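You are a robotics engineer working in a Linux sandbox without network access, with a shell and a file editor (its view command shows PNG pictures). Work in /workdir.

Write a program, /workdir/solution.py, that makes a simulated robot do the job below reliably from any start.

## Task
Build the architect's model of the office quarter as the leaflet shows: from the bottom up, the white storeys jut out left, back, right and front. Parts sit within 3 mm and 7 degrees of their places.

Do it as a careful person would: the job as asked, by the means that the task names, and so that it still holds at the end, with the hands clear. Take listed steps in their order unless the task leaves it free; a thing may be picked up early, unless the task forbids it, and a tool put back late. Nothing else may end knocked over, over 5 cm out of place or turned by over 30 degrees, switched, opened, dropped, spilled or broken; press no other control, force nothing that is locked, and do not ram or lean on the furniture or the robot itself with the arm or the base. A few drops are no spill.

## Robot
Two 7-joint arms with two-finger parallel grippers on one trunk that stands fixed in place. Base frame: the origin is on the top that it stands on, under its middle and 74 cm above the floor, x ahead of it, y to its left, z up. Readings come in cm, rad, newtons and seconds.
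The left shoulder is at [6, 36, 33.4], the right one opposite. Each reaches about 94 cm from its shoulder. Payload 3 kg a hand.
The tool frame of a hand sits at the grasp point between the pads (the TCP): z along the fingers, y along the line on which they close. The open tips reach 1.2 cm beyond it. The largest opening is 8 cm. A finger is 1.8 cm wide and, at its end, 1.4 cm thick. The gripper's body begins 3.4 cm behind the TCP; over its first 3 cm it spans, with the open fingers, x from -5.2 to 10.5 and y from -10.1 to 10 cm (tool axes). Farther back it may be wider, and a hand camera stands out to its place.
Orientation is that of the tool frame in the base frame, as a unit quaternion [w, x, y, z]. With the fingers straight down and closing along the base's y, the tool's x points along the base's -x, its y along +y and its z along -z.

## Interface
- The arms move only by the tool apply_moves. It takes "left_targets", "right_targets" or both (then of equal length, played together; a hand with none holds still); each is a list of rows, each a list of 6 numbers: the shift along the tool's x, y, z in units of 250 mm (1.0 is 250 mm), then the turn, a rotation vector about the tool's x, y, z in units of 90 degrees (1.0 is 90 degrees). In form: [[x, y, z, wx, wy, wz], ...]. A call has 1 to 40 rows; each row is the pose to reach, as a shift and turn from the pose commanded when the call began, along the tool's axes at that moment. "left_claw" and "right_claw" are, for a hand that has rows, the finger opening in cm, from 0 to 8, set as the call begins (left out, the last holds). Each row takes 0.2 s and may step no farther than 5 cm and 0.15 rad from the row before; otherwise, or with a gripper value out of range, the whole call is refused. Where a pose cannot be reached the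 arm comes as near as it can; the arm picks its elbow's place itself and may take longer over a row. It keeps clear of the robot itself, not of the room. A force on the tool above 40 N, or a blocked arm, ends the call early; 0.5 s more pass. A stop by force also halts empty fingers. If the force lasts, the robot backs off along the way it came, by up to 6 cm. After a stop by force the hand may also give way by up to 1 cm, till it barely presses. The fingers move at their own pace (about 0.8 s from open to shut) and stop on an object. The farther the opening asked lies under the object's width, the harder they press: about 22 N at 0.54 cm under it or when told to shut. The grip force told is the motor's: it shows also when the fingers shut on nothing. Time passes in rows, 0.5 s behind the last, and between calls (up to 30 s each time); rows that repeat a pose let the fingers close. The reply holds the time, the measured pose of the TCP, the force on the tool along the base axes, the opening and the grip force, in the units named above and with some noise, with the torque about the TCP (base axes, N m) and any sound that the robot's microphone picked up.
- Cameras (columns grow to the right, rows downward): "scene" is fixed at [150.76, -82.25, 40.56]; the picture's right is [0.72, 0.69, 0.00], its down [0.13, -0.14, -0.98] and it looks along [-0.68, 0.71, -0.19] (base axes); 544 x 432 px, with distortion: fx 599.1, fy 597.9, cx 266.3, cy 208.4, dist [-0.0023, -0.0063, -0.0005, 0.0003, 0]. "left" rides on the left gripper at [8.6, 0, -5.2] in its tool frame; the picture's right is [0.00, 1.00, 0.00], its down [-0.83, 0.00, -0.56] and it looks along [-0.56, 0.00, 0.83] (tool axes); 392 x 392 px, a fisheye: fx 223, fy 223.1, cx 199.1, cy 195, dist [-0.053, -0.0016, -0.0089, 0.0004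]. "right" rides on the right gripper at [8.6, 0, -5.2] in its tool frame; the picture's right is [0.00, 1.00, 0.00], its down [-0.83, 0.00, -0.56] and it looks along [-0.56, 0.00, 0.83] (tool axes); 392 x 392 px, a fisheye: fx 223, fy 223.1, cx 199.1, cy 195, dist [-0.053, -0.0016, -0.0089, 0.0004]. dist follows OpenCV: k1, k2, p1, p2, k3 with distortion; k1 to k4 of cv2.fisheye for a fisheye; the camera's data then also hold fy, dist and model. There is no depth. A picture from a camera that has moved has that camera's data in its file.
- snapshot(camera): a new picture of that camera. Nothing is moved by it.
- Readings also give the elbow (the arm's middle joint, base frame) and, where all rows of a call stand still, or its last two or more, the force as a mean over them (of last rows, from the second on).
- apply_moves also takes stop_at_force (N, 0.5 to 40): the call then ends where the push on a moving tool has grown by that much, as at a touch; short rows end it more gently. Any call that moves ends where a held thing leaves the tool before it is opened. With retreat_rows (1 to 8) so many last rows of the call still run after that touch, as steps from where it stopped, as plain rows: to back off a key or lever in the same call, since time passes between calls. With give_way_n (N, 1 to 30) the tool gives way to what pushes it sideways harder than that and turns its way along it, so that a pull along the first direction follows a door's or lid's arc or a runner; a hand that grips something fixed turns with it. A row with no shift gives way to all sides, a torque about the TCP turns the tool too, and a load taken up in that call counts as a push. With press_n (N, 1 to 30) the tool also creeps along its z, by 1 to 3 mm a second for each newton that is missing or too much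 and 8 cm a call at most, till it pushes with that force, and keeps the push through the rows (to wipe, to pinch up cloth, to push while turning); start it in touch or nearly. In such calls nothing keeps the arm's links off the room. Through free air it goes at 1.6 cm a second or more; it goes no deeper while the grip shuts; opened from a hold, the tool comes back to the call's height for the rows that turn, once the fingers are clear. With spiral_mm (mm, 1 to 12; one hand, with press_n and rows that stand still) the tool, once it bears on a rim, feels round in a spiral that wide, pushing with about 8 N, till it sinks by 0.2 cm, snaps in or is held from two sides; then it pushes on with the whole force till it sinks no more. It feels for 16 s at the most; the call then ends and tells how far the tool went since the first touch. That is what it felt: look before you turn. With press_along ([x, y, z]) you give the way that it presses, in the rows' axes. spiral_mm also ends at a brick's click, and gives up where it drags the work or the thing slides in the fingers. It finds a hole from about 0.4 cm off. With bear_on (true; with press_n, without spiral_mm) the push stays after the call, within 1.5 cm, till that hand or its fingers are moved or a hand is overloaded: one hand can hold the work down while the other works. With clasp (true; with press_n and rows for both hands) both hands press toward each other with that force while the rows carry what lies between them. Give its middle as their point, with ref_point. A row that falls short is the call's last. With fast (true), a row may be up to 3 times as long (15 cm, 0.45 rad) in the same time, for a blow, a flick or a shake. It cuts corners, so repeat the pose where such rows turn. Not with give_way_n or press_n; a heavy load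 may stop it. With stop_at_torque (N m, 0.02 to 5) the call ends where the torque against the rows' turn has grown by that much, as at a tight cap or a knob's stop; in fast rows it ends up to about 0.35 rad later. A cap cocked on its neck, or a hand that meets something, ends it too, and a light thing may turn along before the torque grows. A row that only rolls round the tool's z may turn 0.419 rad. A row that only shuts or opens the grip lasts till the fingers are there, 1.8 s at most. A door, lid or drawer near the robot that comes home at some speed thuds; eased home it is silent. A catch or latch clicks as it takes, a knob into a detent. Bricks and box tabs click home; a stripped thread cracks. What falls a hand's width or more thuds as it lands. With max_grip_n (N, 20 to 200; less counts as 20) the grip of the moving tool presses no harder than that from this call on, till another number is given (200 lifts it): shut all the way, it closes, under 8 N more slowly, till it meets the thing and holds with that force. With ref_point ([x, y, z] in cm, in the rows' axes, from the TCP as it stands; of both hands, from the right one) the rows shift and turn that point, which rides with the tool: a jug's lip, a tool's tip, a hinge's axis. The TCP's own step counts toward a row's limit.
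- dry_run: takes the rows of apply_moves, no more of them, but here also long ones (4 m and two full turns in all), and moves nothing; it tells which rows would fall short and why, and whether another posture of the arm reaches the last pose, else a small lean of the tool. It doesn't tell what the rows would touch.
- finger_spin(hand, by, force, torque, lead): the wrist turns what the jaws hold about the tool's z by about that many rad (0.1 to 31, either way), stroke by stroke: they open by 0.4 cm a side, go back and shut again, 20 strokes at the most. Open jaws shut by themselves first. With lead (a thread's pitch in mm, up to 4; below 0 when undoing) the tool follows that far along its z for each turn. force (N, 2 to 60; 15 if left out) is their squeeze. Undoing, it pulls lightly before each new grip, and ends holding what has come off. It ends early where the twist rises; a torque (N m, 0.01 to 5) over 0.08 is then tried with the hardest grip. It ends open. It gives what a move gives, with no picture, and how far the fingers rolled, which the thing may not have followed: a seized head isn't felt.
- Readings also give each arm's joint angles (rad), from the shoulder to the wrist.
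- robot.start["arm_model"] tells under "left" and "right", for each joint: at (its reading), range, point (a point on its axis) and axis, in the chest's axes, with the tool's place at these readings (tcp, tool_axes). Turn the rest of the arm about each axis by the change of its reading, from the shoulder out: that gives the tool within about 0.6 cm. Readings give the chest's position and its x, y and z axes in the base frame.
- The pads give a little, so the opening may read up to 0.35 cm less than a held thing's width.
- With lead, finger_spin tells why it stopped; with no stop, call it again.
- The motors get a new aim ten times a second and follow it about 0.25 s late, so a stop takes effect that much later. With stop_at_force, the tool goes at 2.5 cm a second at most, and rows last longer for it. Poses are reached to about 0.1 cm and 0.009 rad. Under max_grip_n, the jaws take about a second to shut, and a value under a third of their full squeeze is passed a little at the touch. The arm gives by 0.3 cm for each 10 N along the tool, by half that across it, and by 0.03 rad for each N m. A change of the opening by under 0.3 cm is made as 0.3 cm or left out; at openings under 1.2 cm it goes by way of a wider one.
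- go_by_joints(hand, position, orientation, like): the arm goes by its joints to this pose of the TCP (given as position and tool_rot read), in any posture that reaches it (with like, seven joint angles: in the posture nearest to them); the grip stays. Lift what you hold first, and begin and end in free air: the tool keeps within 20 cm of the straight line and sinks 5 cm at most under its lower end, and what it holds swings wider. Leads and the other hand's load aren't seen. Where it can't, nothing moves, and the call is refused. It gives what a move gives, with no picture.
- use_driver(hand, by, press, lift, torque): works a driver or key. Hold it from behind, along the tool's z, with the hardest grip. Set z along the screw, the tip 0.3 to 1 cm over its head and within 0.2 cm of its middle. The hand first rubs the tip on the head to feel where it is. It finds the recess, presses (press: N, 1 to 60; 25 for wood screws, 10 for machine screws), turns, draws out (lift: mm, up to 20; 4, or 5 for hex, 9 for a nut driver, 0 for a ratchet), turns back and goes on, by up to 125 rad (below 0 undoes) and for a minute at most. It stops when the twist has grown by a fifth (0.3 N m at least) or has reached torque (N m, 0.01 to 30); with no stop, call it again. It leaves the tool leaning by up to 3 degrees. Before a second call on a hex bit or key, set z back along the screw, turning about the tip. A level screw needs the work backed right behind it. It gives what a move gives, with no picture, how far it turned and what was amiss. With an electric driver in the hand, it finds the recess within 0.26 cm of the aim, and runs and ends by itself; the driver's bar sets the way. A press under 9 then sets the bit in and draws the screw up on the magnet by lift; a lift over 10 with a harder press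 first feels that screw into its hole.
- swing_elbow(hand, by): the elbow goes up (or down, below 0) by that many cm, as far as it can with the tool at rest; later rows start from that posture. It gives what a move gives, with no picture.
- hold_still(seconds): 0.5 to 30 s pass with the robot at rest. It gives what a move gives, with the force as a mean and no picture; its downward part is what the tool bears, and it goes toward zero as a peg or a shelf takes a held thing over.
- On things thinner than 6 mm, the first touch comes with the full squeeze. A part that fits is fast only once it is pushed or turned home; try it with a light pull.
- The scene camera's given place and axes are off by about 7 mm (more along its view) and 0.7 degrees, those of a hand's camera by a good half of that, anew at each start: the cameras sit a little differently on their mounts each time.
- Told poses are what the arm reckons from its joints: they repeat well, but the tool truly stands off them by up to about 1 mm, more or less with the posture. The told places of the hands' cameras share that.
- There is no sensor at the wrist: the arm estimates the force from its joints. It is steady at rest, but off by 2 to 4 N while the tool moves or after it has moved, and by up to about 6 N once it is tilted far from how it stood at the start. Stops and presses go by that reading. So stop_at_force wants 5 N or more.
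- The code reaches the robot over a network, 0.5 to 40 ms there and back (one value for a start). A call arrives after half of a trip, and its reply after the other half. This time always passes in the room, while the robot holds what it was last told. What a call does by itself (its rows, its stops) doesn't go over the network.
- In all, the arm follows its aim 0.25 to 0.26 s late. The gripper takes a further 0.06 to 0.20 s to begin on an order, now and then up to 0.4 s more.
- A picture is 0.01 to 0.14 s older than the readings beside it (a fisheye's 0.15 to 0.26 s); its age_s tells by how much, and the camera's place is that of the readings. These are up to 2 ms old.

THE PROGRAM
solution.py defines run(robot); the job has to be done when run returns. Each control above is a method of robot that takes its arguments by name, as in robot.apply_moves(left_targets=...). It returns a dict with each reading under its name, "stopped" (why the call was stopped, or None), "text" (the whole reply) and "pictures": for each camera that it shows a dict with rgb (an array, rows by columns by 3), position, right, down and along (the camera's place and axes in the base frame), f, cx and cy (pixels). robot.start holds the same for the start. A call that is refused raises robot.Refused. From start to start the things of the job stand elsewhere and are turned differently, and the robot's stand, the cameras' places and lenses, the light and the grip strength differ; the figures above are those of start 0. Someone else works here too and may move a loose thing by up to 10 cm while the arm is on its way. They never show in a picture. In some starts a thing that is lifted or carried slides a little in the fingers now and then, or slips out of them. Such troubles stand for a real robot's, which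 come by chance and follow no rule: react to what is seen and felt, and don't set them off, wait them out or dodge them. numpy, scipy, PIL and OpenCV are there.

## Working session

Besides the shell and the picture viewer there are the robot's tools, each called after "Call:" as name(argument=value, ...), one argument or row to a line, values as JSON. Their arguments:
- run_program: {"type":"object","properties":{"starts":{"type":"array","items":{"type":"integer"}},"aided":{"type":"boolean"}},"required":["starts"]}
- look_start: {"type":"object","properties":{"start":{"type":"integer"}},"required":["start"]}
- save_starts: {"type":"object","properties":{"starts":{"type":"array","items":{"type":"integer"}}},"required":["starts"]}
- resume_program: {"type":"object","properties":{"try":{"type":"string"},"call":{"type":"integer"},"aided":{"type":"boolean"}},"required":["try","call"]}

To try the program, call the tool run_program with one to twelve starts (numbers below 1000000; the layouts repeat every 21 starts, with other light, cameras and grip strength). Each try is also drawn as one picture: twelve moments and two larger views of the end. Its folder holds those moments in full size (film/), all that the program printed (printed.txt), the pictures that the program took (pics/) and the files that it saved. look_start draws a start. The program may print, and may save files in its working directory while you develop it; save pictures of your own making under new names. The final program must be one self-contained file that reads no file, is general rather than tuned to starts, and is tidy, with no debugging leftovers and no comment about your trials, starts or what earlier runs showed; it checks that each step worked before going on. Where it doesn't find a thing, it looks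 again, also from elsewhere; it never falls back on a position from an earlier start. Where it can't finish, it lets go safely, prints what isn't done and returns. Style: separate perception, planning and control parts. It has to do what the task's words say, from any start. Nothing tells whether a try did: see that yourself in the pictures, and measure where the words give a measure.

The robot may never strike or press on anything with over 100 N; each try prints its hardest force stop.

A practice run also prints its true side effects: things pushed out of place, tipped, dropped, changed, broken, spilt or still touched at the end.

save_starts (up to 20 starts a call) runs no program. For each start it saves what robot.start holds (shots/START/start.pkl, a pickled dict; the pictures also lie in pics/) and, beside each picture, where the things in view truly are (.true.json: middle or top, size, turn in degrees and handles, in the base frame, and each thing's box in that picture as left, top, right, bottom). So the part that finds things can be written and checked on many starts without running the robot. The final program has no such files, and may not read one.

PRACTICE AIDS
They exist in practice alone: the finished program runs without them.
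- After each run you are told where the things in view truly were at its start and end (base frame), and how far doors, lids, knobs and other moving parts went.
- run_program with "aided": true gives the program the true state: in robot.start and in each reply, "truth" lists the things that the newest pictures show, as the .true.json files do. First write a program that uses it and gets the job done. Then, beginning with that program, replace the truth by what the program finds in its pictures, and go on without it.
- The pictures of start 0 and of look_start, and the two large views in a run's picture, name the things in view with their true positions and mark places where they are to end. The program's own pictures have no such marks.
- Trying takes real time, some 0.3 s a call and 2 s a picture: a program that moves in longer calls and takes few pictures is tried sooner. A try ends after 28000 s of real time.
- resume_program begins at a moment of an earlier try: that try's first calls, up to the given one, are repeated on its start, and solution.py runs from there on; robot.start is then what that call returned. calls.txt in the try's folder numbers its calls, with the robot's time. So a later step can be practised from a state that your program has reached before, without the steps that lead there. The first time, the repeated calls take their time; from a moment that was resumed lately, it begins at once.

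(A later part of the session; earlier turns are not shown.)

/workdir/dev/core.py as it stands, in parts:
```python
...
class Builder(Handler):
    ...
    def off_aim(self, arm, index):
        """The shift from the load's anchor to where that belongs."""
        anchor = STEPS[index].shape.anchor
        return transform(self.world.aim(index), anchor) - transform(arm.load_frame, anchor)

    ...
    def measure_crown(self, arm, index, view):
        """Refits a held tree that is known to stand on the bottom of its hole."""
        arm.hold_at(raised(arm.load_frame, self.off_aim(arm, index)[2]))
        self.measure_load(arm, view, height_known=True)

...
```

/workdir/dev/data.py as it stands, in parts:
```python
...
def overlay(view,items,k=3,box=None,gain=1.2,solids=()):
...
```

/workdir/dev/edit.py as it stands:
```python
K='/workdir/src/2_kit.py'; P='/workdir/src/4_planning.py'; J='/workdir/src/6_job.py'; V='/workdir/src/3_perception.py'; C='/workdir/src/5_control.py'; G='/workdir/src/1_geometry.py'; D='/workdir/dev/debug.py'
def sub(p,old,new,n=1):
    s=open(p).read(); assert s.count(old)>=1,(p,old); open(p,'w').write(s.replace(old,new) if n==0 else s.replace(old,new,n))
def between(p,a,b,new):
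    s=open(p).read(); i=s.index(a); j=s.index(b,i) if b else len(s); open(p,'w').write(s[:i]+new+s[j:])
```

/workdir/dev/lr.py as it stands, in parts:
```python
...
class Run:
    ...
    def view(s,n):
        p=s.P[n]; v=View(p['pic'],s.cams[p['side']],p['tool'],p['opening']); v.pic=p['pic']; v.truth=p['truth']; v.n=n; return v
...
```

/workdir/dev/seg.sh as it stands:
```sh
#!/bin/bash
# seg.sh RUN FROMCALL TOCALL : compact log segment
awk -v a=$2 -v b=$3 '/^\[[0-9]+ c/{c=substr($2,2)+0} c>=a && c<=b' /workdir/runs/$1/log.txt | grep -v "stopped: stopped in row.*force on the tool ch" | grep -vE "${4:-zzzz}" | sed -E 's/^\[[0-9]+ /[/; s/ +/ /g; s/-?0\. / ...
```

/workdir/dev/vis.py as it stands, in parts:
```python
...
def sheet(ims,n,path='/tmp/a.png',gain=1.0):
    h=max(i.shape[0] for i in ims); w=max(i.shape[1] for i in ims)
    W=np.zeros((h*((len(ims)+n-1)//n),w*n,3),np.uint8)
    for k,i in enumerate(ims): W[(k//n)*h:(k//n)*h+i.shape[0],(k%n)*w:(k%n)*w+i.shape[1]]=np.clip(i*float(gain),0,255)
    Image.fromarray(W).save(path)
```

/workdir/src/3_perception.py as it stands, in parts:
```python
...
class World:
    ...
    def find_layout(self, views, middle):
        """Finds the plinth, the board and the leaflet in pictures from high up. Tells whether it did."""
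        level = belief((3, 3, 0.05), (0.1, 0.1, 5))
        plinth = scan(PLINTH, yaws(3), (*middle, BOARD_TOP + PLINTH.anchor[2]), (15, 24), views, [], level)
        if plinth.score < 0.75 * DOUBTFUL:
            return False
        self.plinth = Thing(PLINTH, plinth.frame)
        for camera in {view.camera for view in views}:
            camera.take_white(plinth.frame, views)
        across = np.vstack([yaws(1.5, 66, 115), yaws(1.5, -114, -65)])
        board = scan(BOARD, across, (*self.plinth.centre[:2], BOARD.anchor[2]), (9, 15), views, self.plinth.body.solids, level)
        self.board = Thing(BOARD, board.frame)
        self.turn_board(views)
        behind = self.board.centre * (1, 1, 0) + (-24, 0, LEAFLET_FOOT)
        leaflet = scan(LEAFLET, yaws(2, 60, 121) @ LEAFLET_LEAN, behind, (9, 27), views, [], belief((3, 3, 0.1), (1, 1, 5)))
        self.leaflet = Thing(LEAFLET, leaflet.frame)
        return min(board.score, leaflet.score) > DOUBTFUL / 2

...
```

```bash
cd /workdir; grep -n "TROUBLE the fingers\|confirm tree 1 False" -B14 -A3 runs/019_start95/log.txt | cut -c1-190 | head -70
```

```text
83-[766 c126 p44]   stands_home True [0.01 0.04 0.11] 0.3
84-[766 c126 p44]   relieved (0.0,) F 1.5
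85-[775 c129 p45]   plinth True 0.65 seen 287 [49.12 12.7   0.9 ] lean 0.0 yaw 89.9
86-[775 c129 p45]   track wing floor score 0.54 (was 0.52) seen 112 moved [ 0.01  0.02 -0.03  0.29 -0.01 -0.08] truth d [ 0.12 -0.01 -0.09] tilt 0/0.4 dyaw -0.3
87-[775 c129 p45]   confirm upper wing floor True [0.03 0.47]
88-[775 c129 p45] ==== step 2 solar roof
89-[776 c129 p45] PLAN solar roof cost 3.2 seats True 1.3s
90-      pick left c1.8 tcp [47.63 40.23  2.37] lean 0 yaw 75 w4.4 o6.2 hold [0.   0.   1.48]
91-      drop left c1.4 tcp [43.12 19.51  8.17] lean 0 yaw -90 w4.4 o6.2 hold [0.   0.   1.48]
92-[787 c132 p46]   track solar roof score 0.66 (was 0.71) seen 107 moved [ 0.02  0.02 -0.    0.13 -0.09 -0.1 ] truth d [ 0.05 -0.05 -0.06] tilt 0/0.1 dyaw -0.1
93-[787 c132 p46]   track dome score 0.65 (was 0.64) seen 38 moved [ 0.    0.01 -0.   -0.01 -0.08  0.42] truth d [ 0.02 -0.05 -0.01] tilt 0/0.0 dyaw -0.0
94-[787 c132 p46]   track footbridge score 0.46 (was 0.45) seen 106 moved [-0.06  0.07 -0.01  0.03 -0.45 -0.45] truth d [-0.05  0.03 -0.22] tilt 0/0.9 dyaw -0.4
95-[797 c134 p46]   feel False left to go [ 0.01 -0.02 -0.  ] F [0.4 0.  1.8] 
96-[803 c136 p46]   closed False 3.35 0.0
97:[808 c138 p46] TROUBLE the fingers did not close on the solar roof [47.65 40.25  1.64]
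98-[838 c147 p50]   track dome score 0.70 (was 0.64) seen 37 moved [-0.02 -0.08 -0.01 -0.07 -0.11  0.06] truth d [ 0.   -0.13 -0.02] tilt 0/0.2 dyaw 0.0
99-[838 c147 p50]   track footbridge score 0.40 (was 0.45) seen 173 moved [ 0.1  -0.11  0.01  0.02  0.46  0.36] truth d [ 0.05 -0.08 -0.21] tilt 0/1.2 dyaw 0.0
100-[838 c147 p50]   track round hall score 0.59 (was 0.59) seen 102 moved [ 0.01 -0.06  0.   -0.38  0.14 -0.17] truth d [ 0.05 -0.15 -0.11] tilt 0/2.7 dyaw -0.0
--
212-[1531 c227 p71]   plinth True 0.58 seen 168 [48.97 12.7   0.9 ] lean 0.1 yaw 89.9
213-[1536 c228 p71]   feel False left to go [ 0.04 -0.03 -0.1 ] F [-0.5  0.   0.7] load [48.53 19.73  3.09] lean 0.3 yaw 165.1
214-[1550 c229 p71]    stopped: stopped in row 6 (left hand): the force on the tool changed  ..  as was asked; the commanded pose now lies on the row's line, as far along as the tool got
215-[1550 c229 p71]   feel True left to go [-0.03 -0.05 -1.37] F [-1.   1.6  0.5] load [48.6  19.75  2.66] lean 0.3 yaw 165.1
216-[1822 c231 p71]   feel False left to go [-0.02 -0.06  0.52] F [4.9 0.8 6.2] load [48.51 19.77  0.37] lean 0.5 yaw 165.5
217-[1822 c231 p71]   lower -1.22 spiral
218-[1824 c232 p72]   plinth True 0.59 seen 111 [48.97 12.7   0.91] lean 0.0 yaw 90.0
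219-[1824 c232 p72]   held tree score 0.04 moved(tool) [0.01 0.   0.  ] [ 0.03 -0.13 -0.  ] truth far
220-[1824 c232 p72]   crown off [-0.04  0.08  0.  ]
221-[1824 c232 p72]   stands_home True [ 0.04 -0.08 -0.  ] 0.5
222-[1849 c233 p72]   relieved (0.12,) F 0.1
223-[1860 c235 p72]   release crown at [6.99 0.4  4.4 ] F [-0.5 -0.3  1.2]
224-[1882 c239 p73]   plinth True 0.59 seen 208 [48.97 12.69  0.88] lean 0.1 yaw 89.9
225-[1882 c239 p73]   track tree score 0.05 (was 0.62) seen 33 moved [-0.01  0.05  0.   -0.2   0.03 -0.01] truth far
226:[1882 c239 p73]   confirm tree 1 False [0. 0.]
227-[1882 c239 p73] INSPECT tree 1
228-[1905 c243 p74]   elbow left [-0.33 -0.23  0.02  2.4   0.    0.97 -1.88]
229-[1932 c247 p76]   plinth True 0.43 seen 649 [49.02 12.8   0.97] lean 0.0 yaw 89.9
230-[1932 c247 p76]   track tree score 0.06 (was 0.62) seen 87 moved [ 0.07 -0.04 -0.    0.04  0.13 -0.  ] truth far
231:[1932 c247 p76]   confirm tree 1 False [0. 0.]
232-[1934 c247 p76]   located 0.45 2s [45.55 20.52  3.81] lean 89.3 yaw 75.5 truth far
233-[1934 c247 p76] ==== step 6 tree 1
234-[1936 c247 p76] PLAN tree cost 8.2 seats False 0.4s
```

```bash
cd /workdir; bash dev/seg.sh 019_start95 215 232 "zzz" 190; bash dev/seg.sh 019_start95 147 156 "zzz" 170 | grep -i "roof"; cd dev; rm /tmp/a.png; sed -n 15,26p data.py; cat > t_x.py <<'EOF'
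from lr import *
r=Run('019_start95')
ims=[]
for n in (68,69,70,71,72,74):
    ims.append(overlay(r.view(n),[],2,None)[200:720,130:650].copy())
vis.sheet(ims,3)
EOF
python3 t_x.py
```

```text
[c216 p68] feel False left to go [0.04 0 0.01] F [-0.8 0.5 1.1] 
[c217 p68] closed True 2.16 31.7
[c221 p69] held tree score 0.30 moved(tool) [0.12 0.01 0.05] [-0.65 -0.75 0.02] truth far
[c223 p70] held tree score 0.35 moved(tool) [0 0 0.02] [ 0.41 0.13 -0.05] truth far
[c223 p70] plinth True 0.59 seen 174 [48.99 12.7 0.88] lean 0.1 yaw 89.9
[c224 p70] feel False left to go [0.03 0.04 0.01] F [-1. -0.2 -0.3] load [48.59 19.66 3.38] lean 0.3 yaw 164.6
[c225 p70] feel True left to go [ 0.05 -0.01 -1.52] F [-0.3 -0.2 2.4] load [48.57 19.71 2.8 ] lean 0.3 yaw 164.6
[c225 p70] lower 1.10 
[c226 p70] relieved (np.float64(0.5000000000000009),) F -0.2
[c227 p71] held tree score 0.28 moved(tool) [-0.1 0 0 ] [0.06 1.69 0.02] truth far
[c227 p71] plinth True 0.58 seen 168 [48.97 12.7 0.9 ] lean 0.1 yaw 89.9
[c228 p71] feel False left to go [ 0.04 -0.03 -0.1 ] F [-0.5 0 0.7] load [48.53 19.73 3.09] lean 0.3 yaw 165.1
[c229 p71] feel True left to go [-0.03 -0.05 -1.37] F [-1. 1.6 0.5] load [48.6 19.75 2.66] lean 0.3 yaw 165.1
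[c231 p71] feel False left to go [-0.02 -0.06 0.52] F [4.9 0.8 6.2] load [48.51 19.77 0.37] lean 0.5 yaw 165.5
[c231 p71] lower -1.22 spiral
[c232 p72] plinth True 0.59 seen 111 [48.97 12.7 0.91] lean 0.0 yaw 90.0
[c232 p72] held tree score 0.04 moved(tool) [0.01 0 0 ] [ 0.03 -0.13 0 ] truth far
[c232 p72] crown off [-0.04 0.08 0 ]
[c232 p72] stands_home True [ 0.04 -0.08 0 ] 0.5
[c147 p50] find solar roof 1.9s 
[c147 p50] ==== step 2 solar roof
[c147 p50] PLAN solar roof cost 2.2 seats True 0.3s
[c149 p51] track solar roof score 0.64 (was 0.63) seen 107 moved [-0.03 0.04 -0.02 -0.02 0 -0.06] truth d [ 0.09 -0.03 -0.05] tilt 0/0.0 dyaw -0.1
[c156 p52] held solar roof score 0.48 moved(tool) [-0.01 0.01 0.05] [-0.13 -0.05 0.01] truth d [ 0.01 -0.13 -0.04] tilt 0/0.2 dyaw -0.0
    for shape,frame in items:
        m=match_edges(shape,frame,view,solids,2)
        if m is None: continue
        for p,c,o,w in zip(view.project(m.points),m.clarity,m.offsets,m.weights):
            col=(0,255,0) if c>.3 and abs(o)<.7 else (255,255,0) if c>.3 else (255,0,0)
            cv2.circle(im,tuple(np.round(((p+.5)*k-.5)*4).astype(int)),5 if w>.4 else 2,col,-1,cv2.LINE_AA,2)
    if box is not None:
        c=view.project(np.array([box[0]]))[0]; r=box[1]
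        x0,y0=(np.clip(c-r,0,392-2*r)*k).astype(int); im=im[y0:y0+2*r*k,x0:x0+2*r*k]
    return im
def survey(s,run='008'):
    cams={'left':Camera(),'right':Camera()}
```

View /tmp/a.png

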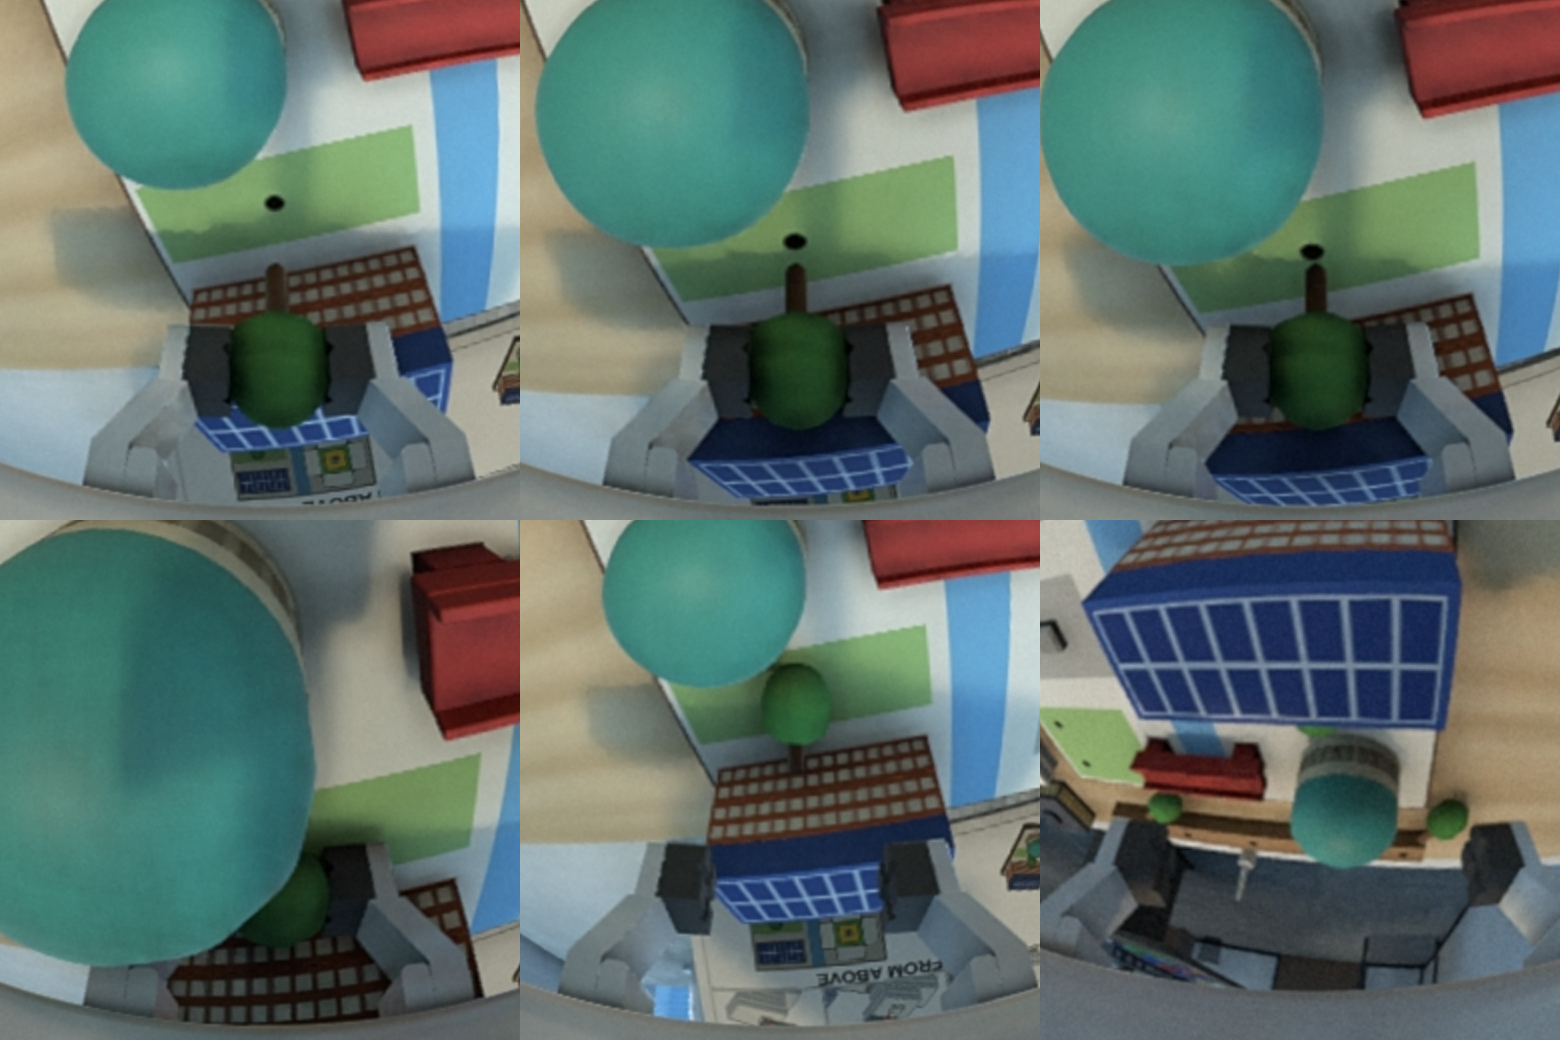

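```bash
cd /workdir/dev; cat > /tmp/e.py <<'EOF'
from edit import *
sub(J, """                return False
        self.measure_crown(arm, index, view)
        return True
""", """                return False
        elif self.off_aim(arm, index)[2] > 0.8:
            return False
        self.measure_crown(arm, index, view)
        return True
""")
EOF
PYTHONPATH=. python3 /tmp/e.py; cd ..; grep -h "lower -" runs/01[789]_*/log.txt | awk '{print $5,$6}' | sort -n | head -20; sed -n 420,860p src/3_perception.py
```

```text
-1.22 spiral
-0.36 spiral
-0.35 spiral
-0.33 spiral
-0.30 spiral
-0.26 spiral
-0.24 
-0.24 
-0.23 spiral
-0.22 
-0.21 
-0.16 
-0.16 
-0.16 
-0.15 
-0.14 
-0.14 
-0.12 
-0.12 
-0.12 spiral
def lookalikes(shape, frame):
    """The poses that leave most of the shape's edges where they are: turned over, or slid along its length."""
    turns = [turn(EX, 180)] + [turn(EY, 180), turn(EZ, 180)] * (shape.symmetry == 1)
    slides = [-0.7, 0.7] * (shape.symmetry in (1, 2))
    return [frame @ anchored(shape, shape.anchor, rotation) for rotation in turns] + [frame @ pose(EX * slide) for slide in slides]


def best_views(views, point, solids, count):
    """The nearest views that show a point, from places that are not all alike."""
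    views = [view for view in views if view.covers(view.project(point), 25) and view.sees(point[None], solids)[0]]
    chosen = []
    while views and len(chosen) < count:
        def cost(view):
            ray = view.eye - point
            alike = max([np.exp(-degrees_between(ray, other.eye - point) / 12) for other in chosen], default=0)
            return np.linalg.norm(ray) * (1 + alike) / max(unit(ray)[2], 0.1)
        chosen.append(min(views, key=cost))
        views.remove(chosen[-1])
    return chosen


LEANS = np.array([np.eye(3)] + [turn((np.cos(a), np.sin(a), 0), lean) for lean, count in ((8, 6), (16, 10), (24, 12))
                                for a in np.arange(count) * 2 * np.pi / count])


def plausibility(shape, frame, solids):
    """Near 1 where a part rests on something, less where it would float, cut into things or tip over."""
    points = transform(frame, np.r_[shape.skin, [shape.anchor]])
    gaps = Body(solids + TABLE.solids).distances(points)
    floating, cutting = max(gaps.min() - 0.1, 0), max(-gaps.min() - 0.15, 0)
    support = cv2.convexHull(points[gaps < max(gaps.min(), 0) + 0.2, :2].astype(np.float32))
    tipping = max(-cv2.pointPolygonTest(support, tuple(points[-1, :2]), True) - 0.3, 0)
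    return ((0.5 + 0.5 * np.exp(-(floating / 0.4) ** 2)) * (0.8 + 0.2 * np.exp(-(tipping / 0.4) ** 2))
            * np.exp(-(cutting / 0.6) ** 2))


def levelled(shape, frame):
    """The pose turned so that the part lies on a face or stands, if it nearly does; else None."""
    axis = 2 if shape.is_round else np.abs(frame[2, :3]).argmax()
    up = frame[:3, axis] * np.sign(frame[2, axis])
    if degrees_between(up, EZ) > (50 if shape.is_round else 8):
        return None
    return anchored(shape, transform(frame, shape.anchor), rotation_onto(up, EZ) @ frame[:3, :3])


def top_patch(shape, frame, view, solids):
    """The brightness over a square of an upright block's top, round its stud; None if the view does not show it well."""
    points = transform(frame, grid(2 * shape.anchor * EZ, 1.2, 0.15))
    ray = view.eye - points.mean(0)
    if np.linalg.norm(ray) > 32 or degrees_between(ray, frame[:3, 2]) > 55 or view.sees(points[::6], solids).mean() < 0.9:
        return None
    return view.tones(view.project(points).reshape(17, 17, 2))[..., 0]


def turned_by_marks(shape, frame, views, solids):
    """A level block's pose, turned so that its stud is where the views show one, or its socket, which is dark inside."""
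    def turned(frame, axis):
        return frame @ anchored(shape, shape.anchor, turn(axis, 180))

    def roughness(patch):
        patch = cv2.GaussianBlur(patch, (0, 0), 0.7)
        return np.log(sum(np.mean(np.diff(patch, 2, axis) ** 2) for axis in (0, 1)) + 1e-9) / 2

    def darkness(patch):
        return np.percentile(np.r_[patch[[0, -1]], patch.T[[0, -1]]], 40) - np.percentile(patch[4:-4, 4:-4], 80)

    if shape not in BLOCKS or abs(frame[2, 2]) < 0.7:
        return frame
    upright = frame if frame[2, 2] > 0 else turned(frame, EX)
    ends = [upright, turned(upright, EZ)][:2 if shape.symmetry == 1 else 1]
    rows = [[top_patch(shape, end, view, solids) for end in ends] for view in views]
    rows = [row for row in rows if all(patch is not None for patch in row)]
    if not rows:
        return frame
    end = int(np.mean([roughness(row[-1]) - roughness(row[0]) for row in rows]) > 0.5)
    is_over = np.median([darkness(row[end]) for row in rows]) > 0.25 if len(rows) > 1 else frame[2, 2] < 0
    return turned(ends[end], EX) if is_over else ends[end]


def settle(shape, frame, views, solids, reaches=(4, 3, 2, 2)):
    """Fits a loose part, both freely and as resting on what is under it, and takes the likelier."""
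    def rated(result, bonus=1.0):
        return result._replace(score=result.score * plausibility(shape, result.frame, solids) * bonus)

    free = fit(shape, frame, views, solids, belief(0.7, 12), reaches)
    marked = turned_by_marks(shape, free.frame, views, solids)
    fits = [rated(free if np.allclose(marked, free.frame) else fit(shape, marked, views, solids, belief(0.7, 12), (3, 2)))]
    level = levelled(shape, fits[0].frame)
    for start, lean in [(fits[0].frame, 5)] + [(level, 0.1)] * (level is not None):
        grounds = [0, BOARD_TOP, BOARD_TOP + PLINTH_TOP] + [RACK_TOP - TREE_DEPTH] * (shape.is_peg and start is level)
        for rise in np.subtract(grounds, transform(start, shape.skin)[:, 2].min()):
            if abs(rise) < 0.5:
                resting = fit(shape, raised(start, rise), views, solids, belief((0.7, 0.7, 0.03), (lean, lean, 12)), (3, 2))
                fits.append(rated(resting, 1.06 + 0.08 * shape.is_peg if start is level else 1.02))
    return best_of(fits)


def distinct_best(shape, rotations, scores, degrees, count):
    """Indices of the best scores, with rotations that differ by so much, or give another outline."""
    scores, least = scores.copy(), max(0.06, 0.8 * scores.max())
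    while count > 0 and scores.max() > least:
        index, count = scores.argmax(), count - 1
        yield index
        cosines = np.einsum("rij,ij->rj", rotations, rotations[index])
        scores[(cosines[:, 2] if shape.is_round else np.abs(cosines).min(1)) > np.cos(np.radians(degrees))] = 0


def guesses(shape, seed, views):
    """Likely poses of a part whose anchor lies near a seed point, the best first."""
    rotations = rest_rotations(shape)
    scores, anchors = best_poses(shape, rotations, [seed + EZ * z for z in (-0.9, 0, 0.9)], 1.5, 0.3, views[:3])
    for index in distinct_best(shape, rotations, scores, 30, 3):
        turned = np.vstack([LEANS @ turn(EZ, yaw) @ rotations[index] for yaw in (-6, 0, 6)])
        levels = [anchors[index] + EZ * z for z in (-0.6, -0.3, 0, 0.3, 0.6)]
        fine, places = best_poses(shape, turned, levels, 0.45, 0.15, views[:3])
        for best in distinct_best(shape, turned, fine, 10, 3):
            yield anchored(shape, places[best], turned[best])


def examine(shape, seed, views, solids):
    """The best fit of a part whose anchor lies near a seed point."""
    views = best_views(views, seed + EZ, solids, 4)
    fits = []
    for frame in guesses(shape, seed, views) if len(views) > 1 else ():
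        fits.append(settle(shape, frame, views, solids))
        best = best_of(fits)
        likeness = max(result.edges * np.sqrt(result.colour) for result in fits)
        if best.score > SURE + (0.25 if shape.is_peg else 0.05) or likeness < DOUBTFUL - 0.2 + 0.06 * min(len(fits), 4):
            break
    if not fits or best.score < DOUBTFUL / 2:
        return None
    others = [settle(shape, frame, views, solids, (3, 2)) for frame in lookalikes(shape, best.frame)]
    return max([best, *others], key=lambda result: result.score * (1.15 if result.frame[2, 2] > 0.8 else 1))


def locate_near(shape, frames, views, solids):
    """The best fit of a part at or near one of some poses, turned about its own axis as little as may be."""
    anchor = transform(frames[0], shape.anchor)
    best = best_of(fit(shape, frame, views, solids, belief(0.3, 4)) for frame in frames)
    for shift in (0 * EX, EX, -EX, EY, -EY):
        if best.score <= SURE:
            best = best_of([best, examine(shape, anchor + 2 * shift, views, solids)])
    variants = best.frame @ shape.symmetries
    return best._replace(frame=variants[np.einsum("rij,ij->r", variants[:, :3, :3], frames[0][:3, :3]).argmax()])


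class Search:
    """Looks for parts at the points of a space, in a set of views."""

    def __init__(self, world, views, points):
        self.world, self.views, self.points = world, views, points
        self.sights = []
        for view in views:
            near = np.flatnonzero(unit(view.eye - points)[:, 2] > 0.7)
            near = near[view.sees(points[near])]
            weights = np.linalg.norm(points[near] - view.eye, axis=1) ** -4.0
            self.sights.append((near, np.rint(view.project(points[near])).astype(int), weights))

    def promise(self, shape):
        known = [thing for thing in self.world.things if thing is not self.world.board]
        total, weight = np.zeros((2, len(self.points)))
        for view, (near, pixels, weights) in zip(self.views, self.sights):
            view.paint_maps.clear()
            total[near] += weights * view.seed_map(shape, known)[pixels[:, 1], pixels[:, 0]]
            weight[near] += weights
        return total / (weight + 40.0 ** -4)

    def find(self, shape, count):
        """Poses for parts of a kind apart from what is known, the best first. It stops once count of them are sure."""
        promise, solids = self.promise(shape), self.world.solids()
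        index = np.flatnonzero(promise > 0.15 * promise.max())
        promise, points = promise[index], self.points[index]
        for solid in solids:
            promise[solid.distance(points) < 0.3] = 0
        found, reach = [], 1.6 + 0.5 * shape.solids[0].radius
        for tried in range(45 + 10 * count):
            enough = SURE if tried < 14 + 6 * count else LIKELY
            if not promise.any() or sum(result.score > enough for result in found) >= count:
                break
            seed = points[promise.argmax()]
            promise[np.abs(points - seed).max(1) < 1.6] = 0
            result = examine(shape, seed, self.views, solids)
            result = result and self.world.credit(shape, result)
            if result is None or result.score < DOUBTFUL / 2:
                promise[np.linalg.norm((points - seed)[:, :2], axis=1) < reach] *= 0.7
            if result is None or result.score < DOUBTFUL:
                continue
            rivals = [other for other in found if same_place(shape, result.frame, other.frame)]
            if all(result.score > other.score for other in rivals):
                found = [other for other in found if not any(other is rival for rival in rivals)] + [result]
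            gaps = shape.solids[0].distance(transform(inverse(result.frame), points))
            promise[gaps < 2.0] *= 0.5 if rivals or result.score > SURE else 0.8
            promise[gaps < 1.0] *= result.score < SURE
        return sorted(found, key=lambda result: -result.score)


def beyond_doubt(shape, result):
    """Whether a find needs no closer look. From afar, slants of round parts are hard to tell, and so are sockets from studs."""
    if shape.is_peg:
        return shape is not SPIRE and result.score > SURE + 0.1
    return result.frame[2, 2] > 0.8 and result.score > SURE + 0.1 * shape.is_round


def same_place(shape, frame, other):
    """Whether two parts of a kind would cut into each other."""
    core = shape.anchor + 0.6 * (shape.solids[0].corners - shape.anchor)
    return shape.solids[0].distance(transform(inverse(other) @ frame, core)).min() < 0


def count_alike(things, shape, frame):
    """How many of the things are of a shape and at about a pose."""
    return sum(thing.shape is shape and same_place(shape, frame, thing.frame) for thing in things)


def scan(shape, rotations, middle, reach, views, solids, prior):
    """The best fit of a large thing whose anchor lies at the height of a middle, and within reach of it."""
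    rough = []
    for square in grid(middle, reach, 3.0):
        scores, anchors = best_poses(shape, rotations, [square], 1.2, 0.6, views)
        rough += [(scores[index], anchored(shape, anchors[index], rotations[index])) for index in np.argsort(-scores)[:2]]
    starts = [frame for _, frame in sorted(rough, key=lambda entry: -entry[0])[:20]]
    return best_of(fit(shape, start, views, solids, prior, (8, 6, 4, 3, 2, 2)) for start in starts)


class Thing:
    """A shape at a pose, with the score of the fit that put it there and how often it has been set down."""

    def __init__(self, shape, frame, score=SURE):
        self.shape, self.score, self.moves = shape, score, 0
        self.move_to(frame)

    def move_to(self, frame):
        self.frame = pose(frame[:3, 3], Rotation.from_matrix(frame[:3, :3]).as_matrix())
        self.body, self.centre = self.shape.body.placed(self.frame), transform(self.frame, self.shape.centre)


class World:
    """What is known of the things on the table: the layout, the loose parts and the model so far."""

    def __init__(self):
        self.board = self.leaflet = self.plinth = None
        self.loose, self.seated, self.phantoms, self.lost = [], {}, [], []
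        self.leaning = set()

    @property
    def things(self):
        return [thing for thing in (self.board, self.leaflet, self.plinth, *self.seated.values(), *self.loose) if thing]

    def solids(self, without=None):
        return [solid for thing in self.things if thing is not without for solid in thing.body.solids]

    def unseat(self, index):
        self.leaning.discard(index)
        return self.seated.pop(index)

    def stack_tops(self):
        """The seated steps that carry no other part yet."""
        return sorted(set(self.seated) - {STEPS[index].carrier for index in self.seated})

    def near_model(self, point):
        return bool(self.seated) and self.plinth.body.distances(np.array([[*point[:2], PLINTH_TOP]]), 5.0)[0] < 5.0

    def place(self, index):
        return self.plinth.frame @ STEPS[index].place

    def find_layout(self, views, middle):
        """Finds the plinth, the board and the leaflet in pictures from high up. Tells whether it did."""
        level = belief((3, 3, 0.05), (0.1, 0.1, 5))
        plinth = scan(PLINTH, yaws(3), (*middle, BOARD_TOP + PLINTH.anchor[2]), (15, 24), views, [], level)
        if plinth.score < 0.75 * DOUBTFUL:
            return False
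        self.plinth = Thing(PLINTH, plinth.frame)
        for camera in {view.camera for view in views}:
            camera.take_white(plinth.frame, views)
        across = np.vstack([yaws(1.5, 66, 115), yaws(1.5, -114, -65)])
        board = scan(BOARD, across, (*self.plinth.centre[:2], BOARD.anchor[2]), (9, 15), views, self.plinth.body.solids, level)
        self.board = Thing(BOARD, board.frame)
        self.turn_board(views)
        behind = self.board.centre * (1, 1, 0) + (-24, 0, LEAFLET_FOOT)
        leaflet = scan(LEAFLET, yaws(2, 60, 121) @ LEAFLET_LEAN, behind, (9, 27), views, [], belief((3, 3, 0.1), (1, 1, 5)))
        self.leaflet = Thing(LEAFLET, leaflet.frame)
        return min(board.score, leaflet.score) > DOUBTFUL / 2

    def turn_board(self, views):
        """Turns the board, whose outline is the same both ways round, so that most of its rack is borne out."""
        fits = [fit(BOARD, self.board.frame @ pose((0, 0, 0), rotation), views, self.solids(self.board),
                    belief((0.5, 0.5, 0.05), (0.1, 0.1, 1)), (5, 3, 2)) for rotation in yaws(180)]
        self.board.move_to(max(fits, key=lambda result: result.score * result.seen).frame)

    def calibrate(self, views):
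        self.plinth.move_to(calibrate(self.plinth.frame, views, []))
        for camera in {view.camera for view in views}:
            camera.take_white(self.plinth.frame, views)

    def track_layout(self, views):
        """Refits the board and the leaflet. Their edges are easily mixed up, so the fit starts from many shifts."""
        for thing, lean, steps, across in ((self.board, 0.1, 10, [-0.4, 0.4]), (self.leaflet, 1.0, 2, [-0.6, 0, 0.6])):
            prior, solids = belief((0.5, 0.5, 0.05), (lean, lean, 1)), self.solids(thing)
            starts = [shifted(thing.frame @ pose(0.7 * step * EX), shift * EX) for step in range(-steps, steps + 1) for shift in across]
            thing.move_to(best_of(fit(thing.shape, start, views, solids, prior, (5, 3, 2)) for start in starts).frame)
        self.turn_board(views)

    def move_plinth(self, frame):
        change = frame @ inverse(self.plinth.frame)
        for thing in [self.plinth, *self.seated.values()]:
            thing.move_to(change @ thing.frame)

    def track_plinth(self, views, hiding=()):
        """Refits the plinth, and the model with it, if enough of it is in sight. False if it is not where it was."""
        level = pose((*self.plinth.frame[:2, 3], BOARD_TOP), turn(EZ, heading(self.plinth.frame[:3, 0])))
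        result = fit(PLINTH, level, views, self.solids(self.plinth) + list(hiding), belief((0.4, 0.4, 0.08), (0.12, 0.12, 1.5)))
        if result.score > DOUBTFUL and result.seen > 30:
            self.move_plinth(result.frame)
        return result.score > DOUBTFUL or result.seen < 60

    def find_plinth(self, views):
        middle = (*self.plinth.frame[:2, 3], BOARD_TOP + PLINTH.anchor[2])
        result = scan(PLINTH, yaws(3), middle, 12, views, [], belief((3, 3, 0.05), (0.1, 0.1, 5)))
        if result.score > DOUBTFUL:
            self.move_plinth(result.frame)
        return self.track_plinth(views)

    def track(self, thing, views, hiding=(), slack=0.3):
        """Refits a part that is thought not to have moved, or only a little."""
        shape, solids = thing.shape, self.solids(thing) + list(hiding)
        lean = 4 if shape.is_peg else 1.5
        prior = belief((slack, slack, 0.06), (lean, lean, 5))
        result = fit(shape, thing.frame, views, solids, prior)
        if result.score < 0.7 * thing.score and result.seen > 5 and slack > 0.2:
            rotations = yaws(5, -20, 21) @ thing.frame[:3, :3]
            scores, anchors = best_poses(shape, rotations, [transform(thing.frame, shape.anchor)], 1.2, 0.15, views)
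            nudged = fit(shape, anchored(shape, anchors[scores.argmax()], rotations[scores.argmax()]), views, solids, prior)
            if nudged.score > max(1.3 * result.score, 0.7 * thing.score) and nudged.seen > 0.6 * result.seen:
                return nudged
        return result

    def track_loose(self, views, target=None):
        """Refits the loose parts that the views show well, and returns those that are gone, after dropping them.

        A part that was thought gone before, and was found at the same place again, is given up less readily.
        """
        gone = []
        for thing in self.loose:
            near = [view for view in best_views(views, thing.centre, self.solids(thing), 3)
                    if np.linalg.norm(view.eye - thing.centre) < 27]
            if thing is target:
                near = views
            if near:
                result = self.track(thing, near)
                least = min(0.55 * thing.score, DOUBTFUL) * 0.6 ** count_alike(self.lost, thing.shape, thing.frame)
                if result.score < least and (thing is target or result.seen > 15):
                    gone.append(thing)
                elif thing is target or result.score > 0.85 * thing.score:
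                    thing.move_to(result.frame)
        self.loose = [thing for thing in self.loose if thing not in gone]
        self.lost += gone
        return gone

    def forget(self, thing):
        """Drops a loose part that could not be taken. A find at the same place counts for less from now on."""
        self.loose.remove(thing)
        self.phantoms.append(thing)

    def credit(self, shape, result):
        """A find; unless it is sure, with its score lowered for each time that no such part could be taken there."""
        misses = count_alike(self.phantoms, shape, result.frame) if result.score < SURE else 0
        return result._replace(score=result.score * 0.85 ** misses)

    def missing(self, held=()):
        """How many parts of each kind are not accounted for."""
        known = [thing.shape for thing in [*self.loose, *self.seated.values(), *held]]
        return {shape: count - known.count(shape) for shape, count in KIT.items() if count > known.count(shape)}

    def aim(self, index):
        """Where to seat a step's part: at its place, but within the play of its socket on the carrier."""
        step, place = STEPS[index], self.place(index)
        if step.carrier is None:
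            return place
        carrier = self.seated[step.carrier].frame
        offset = (carrier[:3, 3] - self.place(step.carrier)[:3, 3]) * (1, 1, 0)
        play = 0.0 if step.shape.is_peg else 0.08
        return shifted(place, unit(offset) * max(np.linalg.norm(offset) - play, 0))

    def righting(self, index, frame):
        """The turn about its hole that brings the crown of a step's tree from a frame to right above the hole."""
        pivot = self.place(index)[:3, 3] + 0.65 * TREE_DEPTH * EZ
        rotation = rotation_onto(unit(transform(frame, TREE.anchor) - pivot), EZ)
        return pose(pivot - rotation @ pivot, rotation)

    def undone(self):
        return [index for index in range(len(STEPS)) if index not in self.seated or index in self.leaning]

    def open_steps(self):
        """The steps that are not done and have their carrier, in their order."""
        return [index for index in self.undone() if STEPS[index].carrier in (None, *self.seated)]

    def misfit(self, index, frame):
        """How far, in cm and degrees, a pose is from a step's place."""
        shape, place = STEPS[index].shape, self.place(index)
        points = [shape.centre, shape.anchor]
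        distance = np.linalg.norm(transform(frame, points) - transform(place, points), axis=1).max()
        if shape.is_round:
            return distance, degrees_between(frame[:3, 2], place[:3, 2])
        return distance, np.degrees(Rotation.from_matrix((inverse(frame) @ place @ shape.symmetries)[:, :3, :3]).magnitude().min())


def measure_held(shape, expected, view, solids, as_taken, height_known=False):
    """Fits a part between the fingers. It may have slid or swung there, or still sit as it was taken.

    The larger a slip, the better it has to explain the picture; more so for the spire, which mirrors its surroundings.
    """
    axes, tilt = view.tool[:3, :3], 4 if shape.is_peg else 1.5

    def best_from(starts, shift, swing, reaches):
        prior = belief(shift, (tilt, swing, tilt), axes) + belief((9, 9, 0.02 if height_known else 9), 90)
        return best_of(fit(shape, start, [view], solids, prior, reaches) for start in starts)

    def slipped(asides, drops, swings):
        return [twisted(expected, np.r_[aside * axes[:, 0] - drop * EZ, np.radians(swing) * axes[:, 1]], view.tool[:3, 3])
                for aside, drop, swing in itertools.product(asides, [0] if height_known else drops, swings)]

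    best, first = (best_from([start], (0.15, 0.05, 0.08), tilt + 1, (5, 3, 2, 2)) for start in (expected, as_taken))
    if first.score > 1.1 * best.score and not height_known:
        best = first
    least = max(best.score, DOUBTFUL / 2) * (1.35 if shape is SPIRE else 1)
    long_slides = [] if shape.is_peg else slipped([0], (1.2, 1.6, 2.0, 2.4), (0, -8, 8))
    slips = [(slipped([0], (0, 0.4, 0.8), [0]) + slipped((-0.6, 0.6), [0], [0]), 5, 1.25 * least),
             (slipped([0], (0, 0.4, 0.8), (-12, 12)) + long_slides, 12, 1.45 * least),
             (slipped((0, -0.8, 0.8, -1.6, 1.6), (0, 0.7), (0, -25, 25, -50, 50)), 12, max(1.6 * least, LIKELY))]
    for starts, swing, enough in slips[:2 if best.score > DOUBTFUL else 3]:
        slid = best_from(starts, (0.4, 0.06, 0.4), swing, (7, 4, 3, 2, 2))
        if slid.score > max(enough, 1.15 * best.score):
            best = slid
    return best
```

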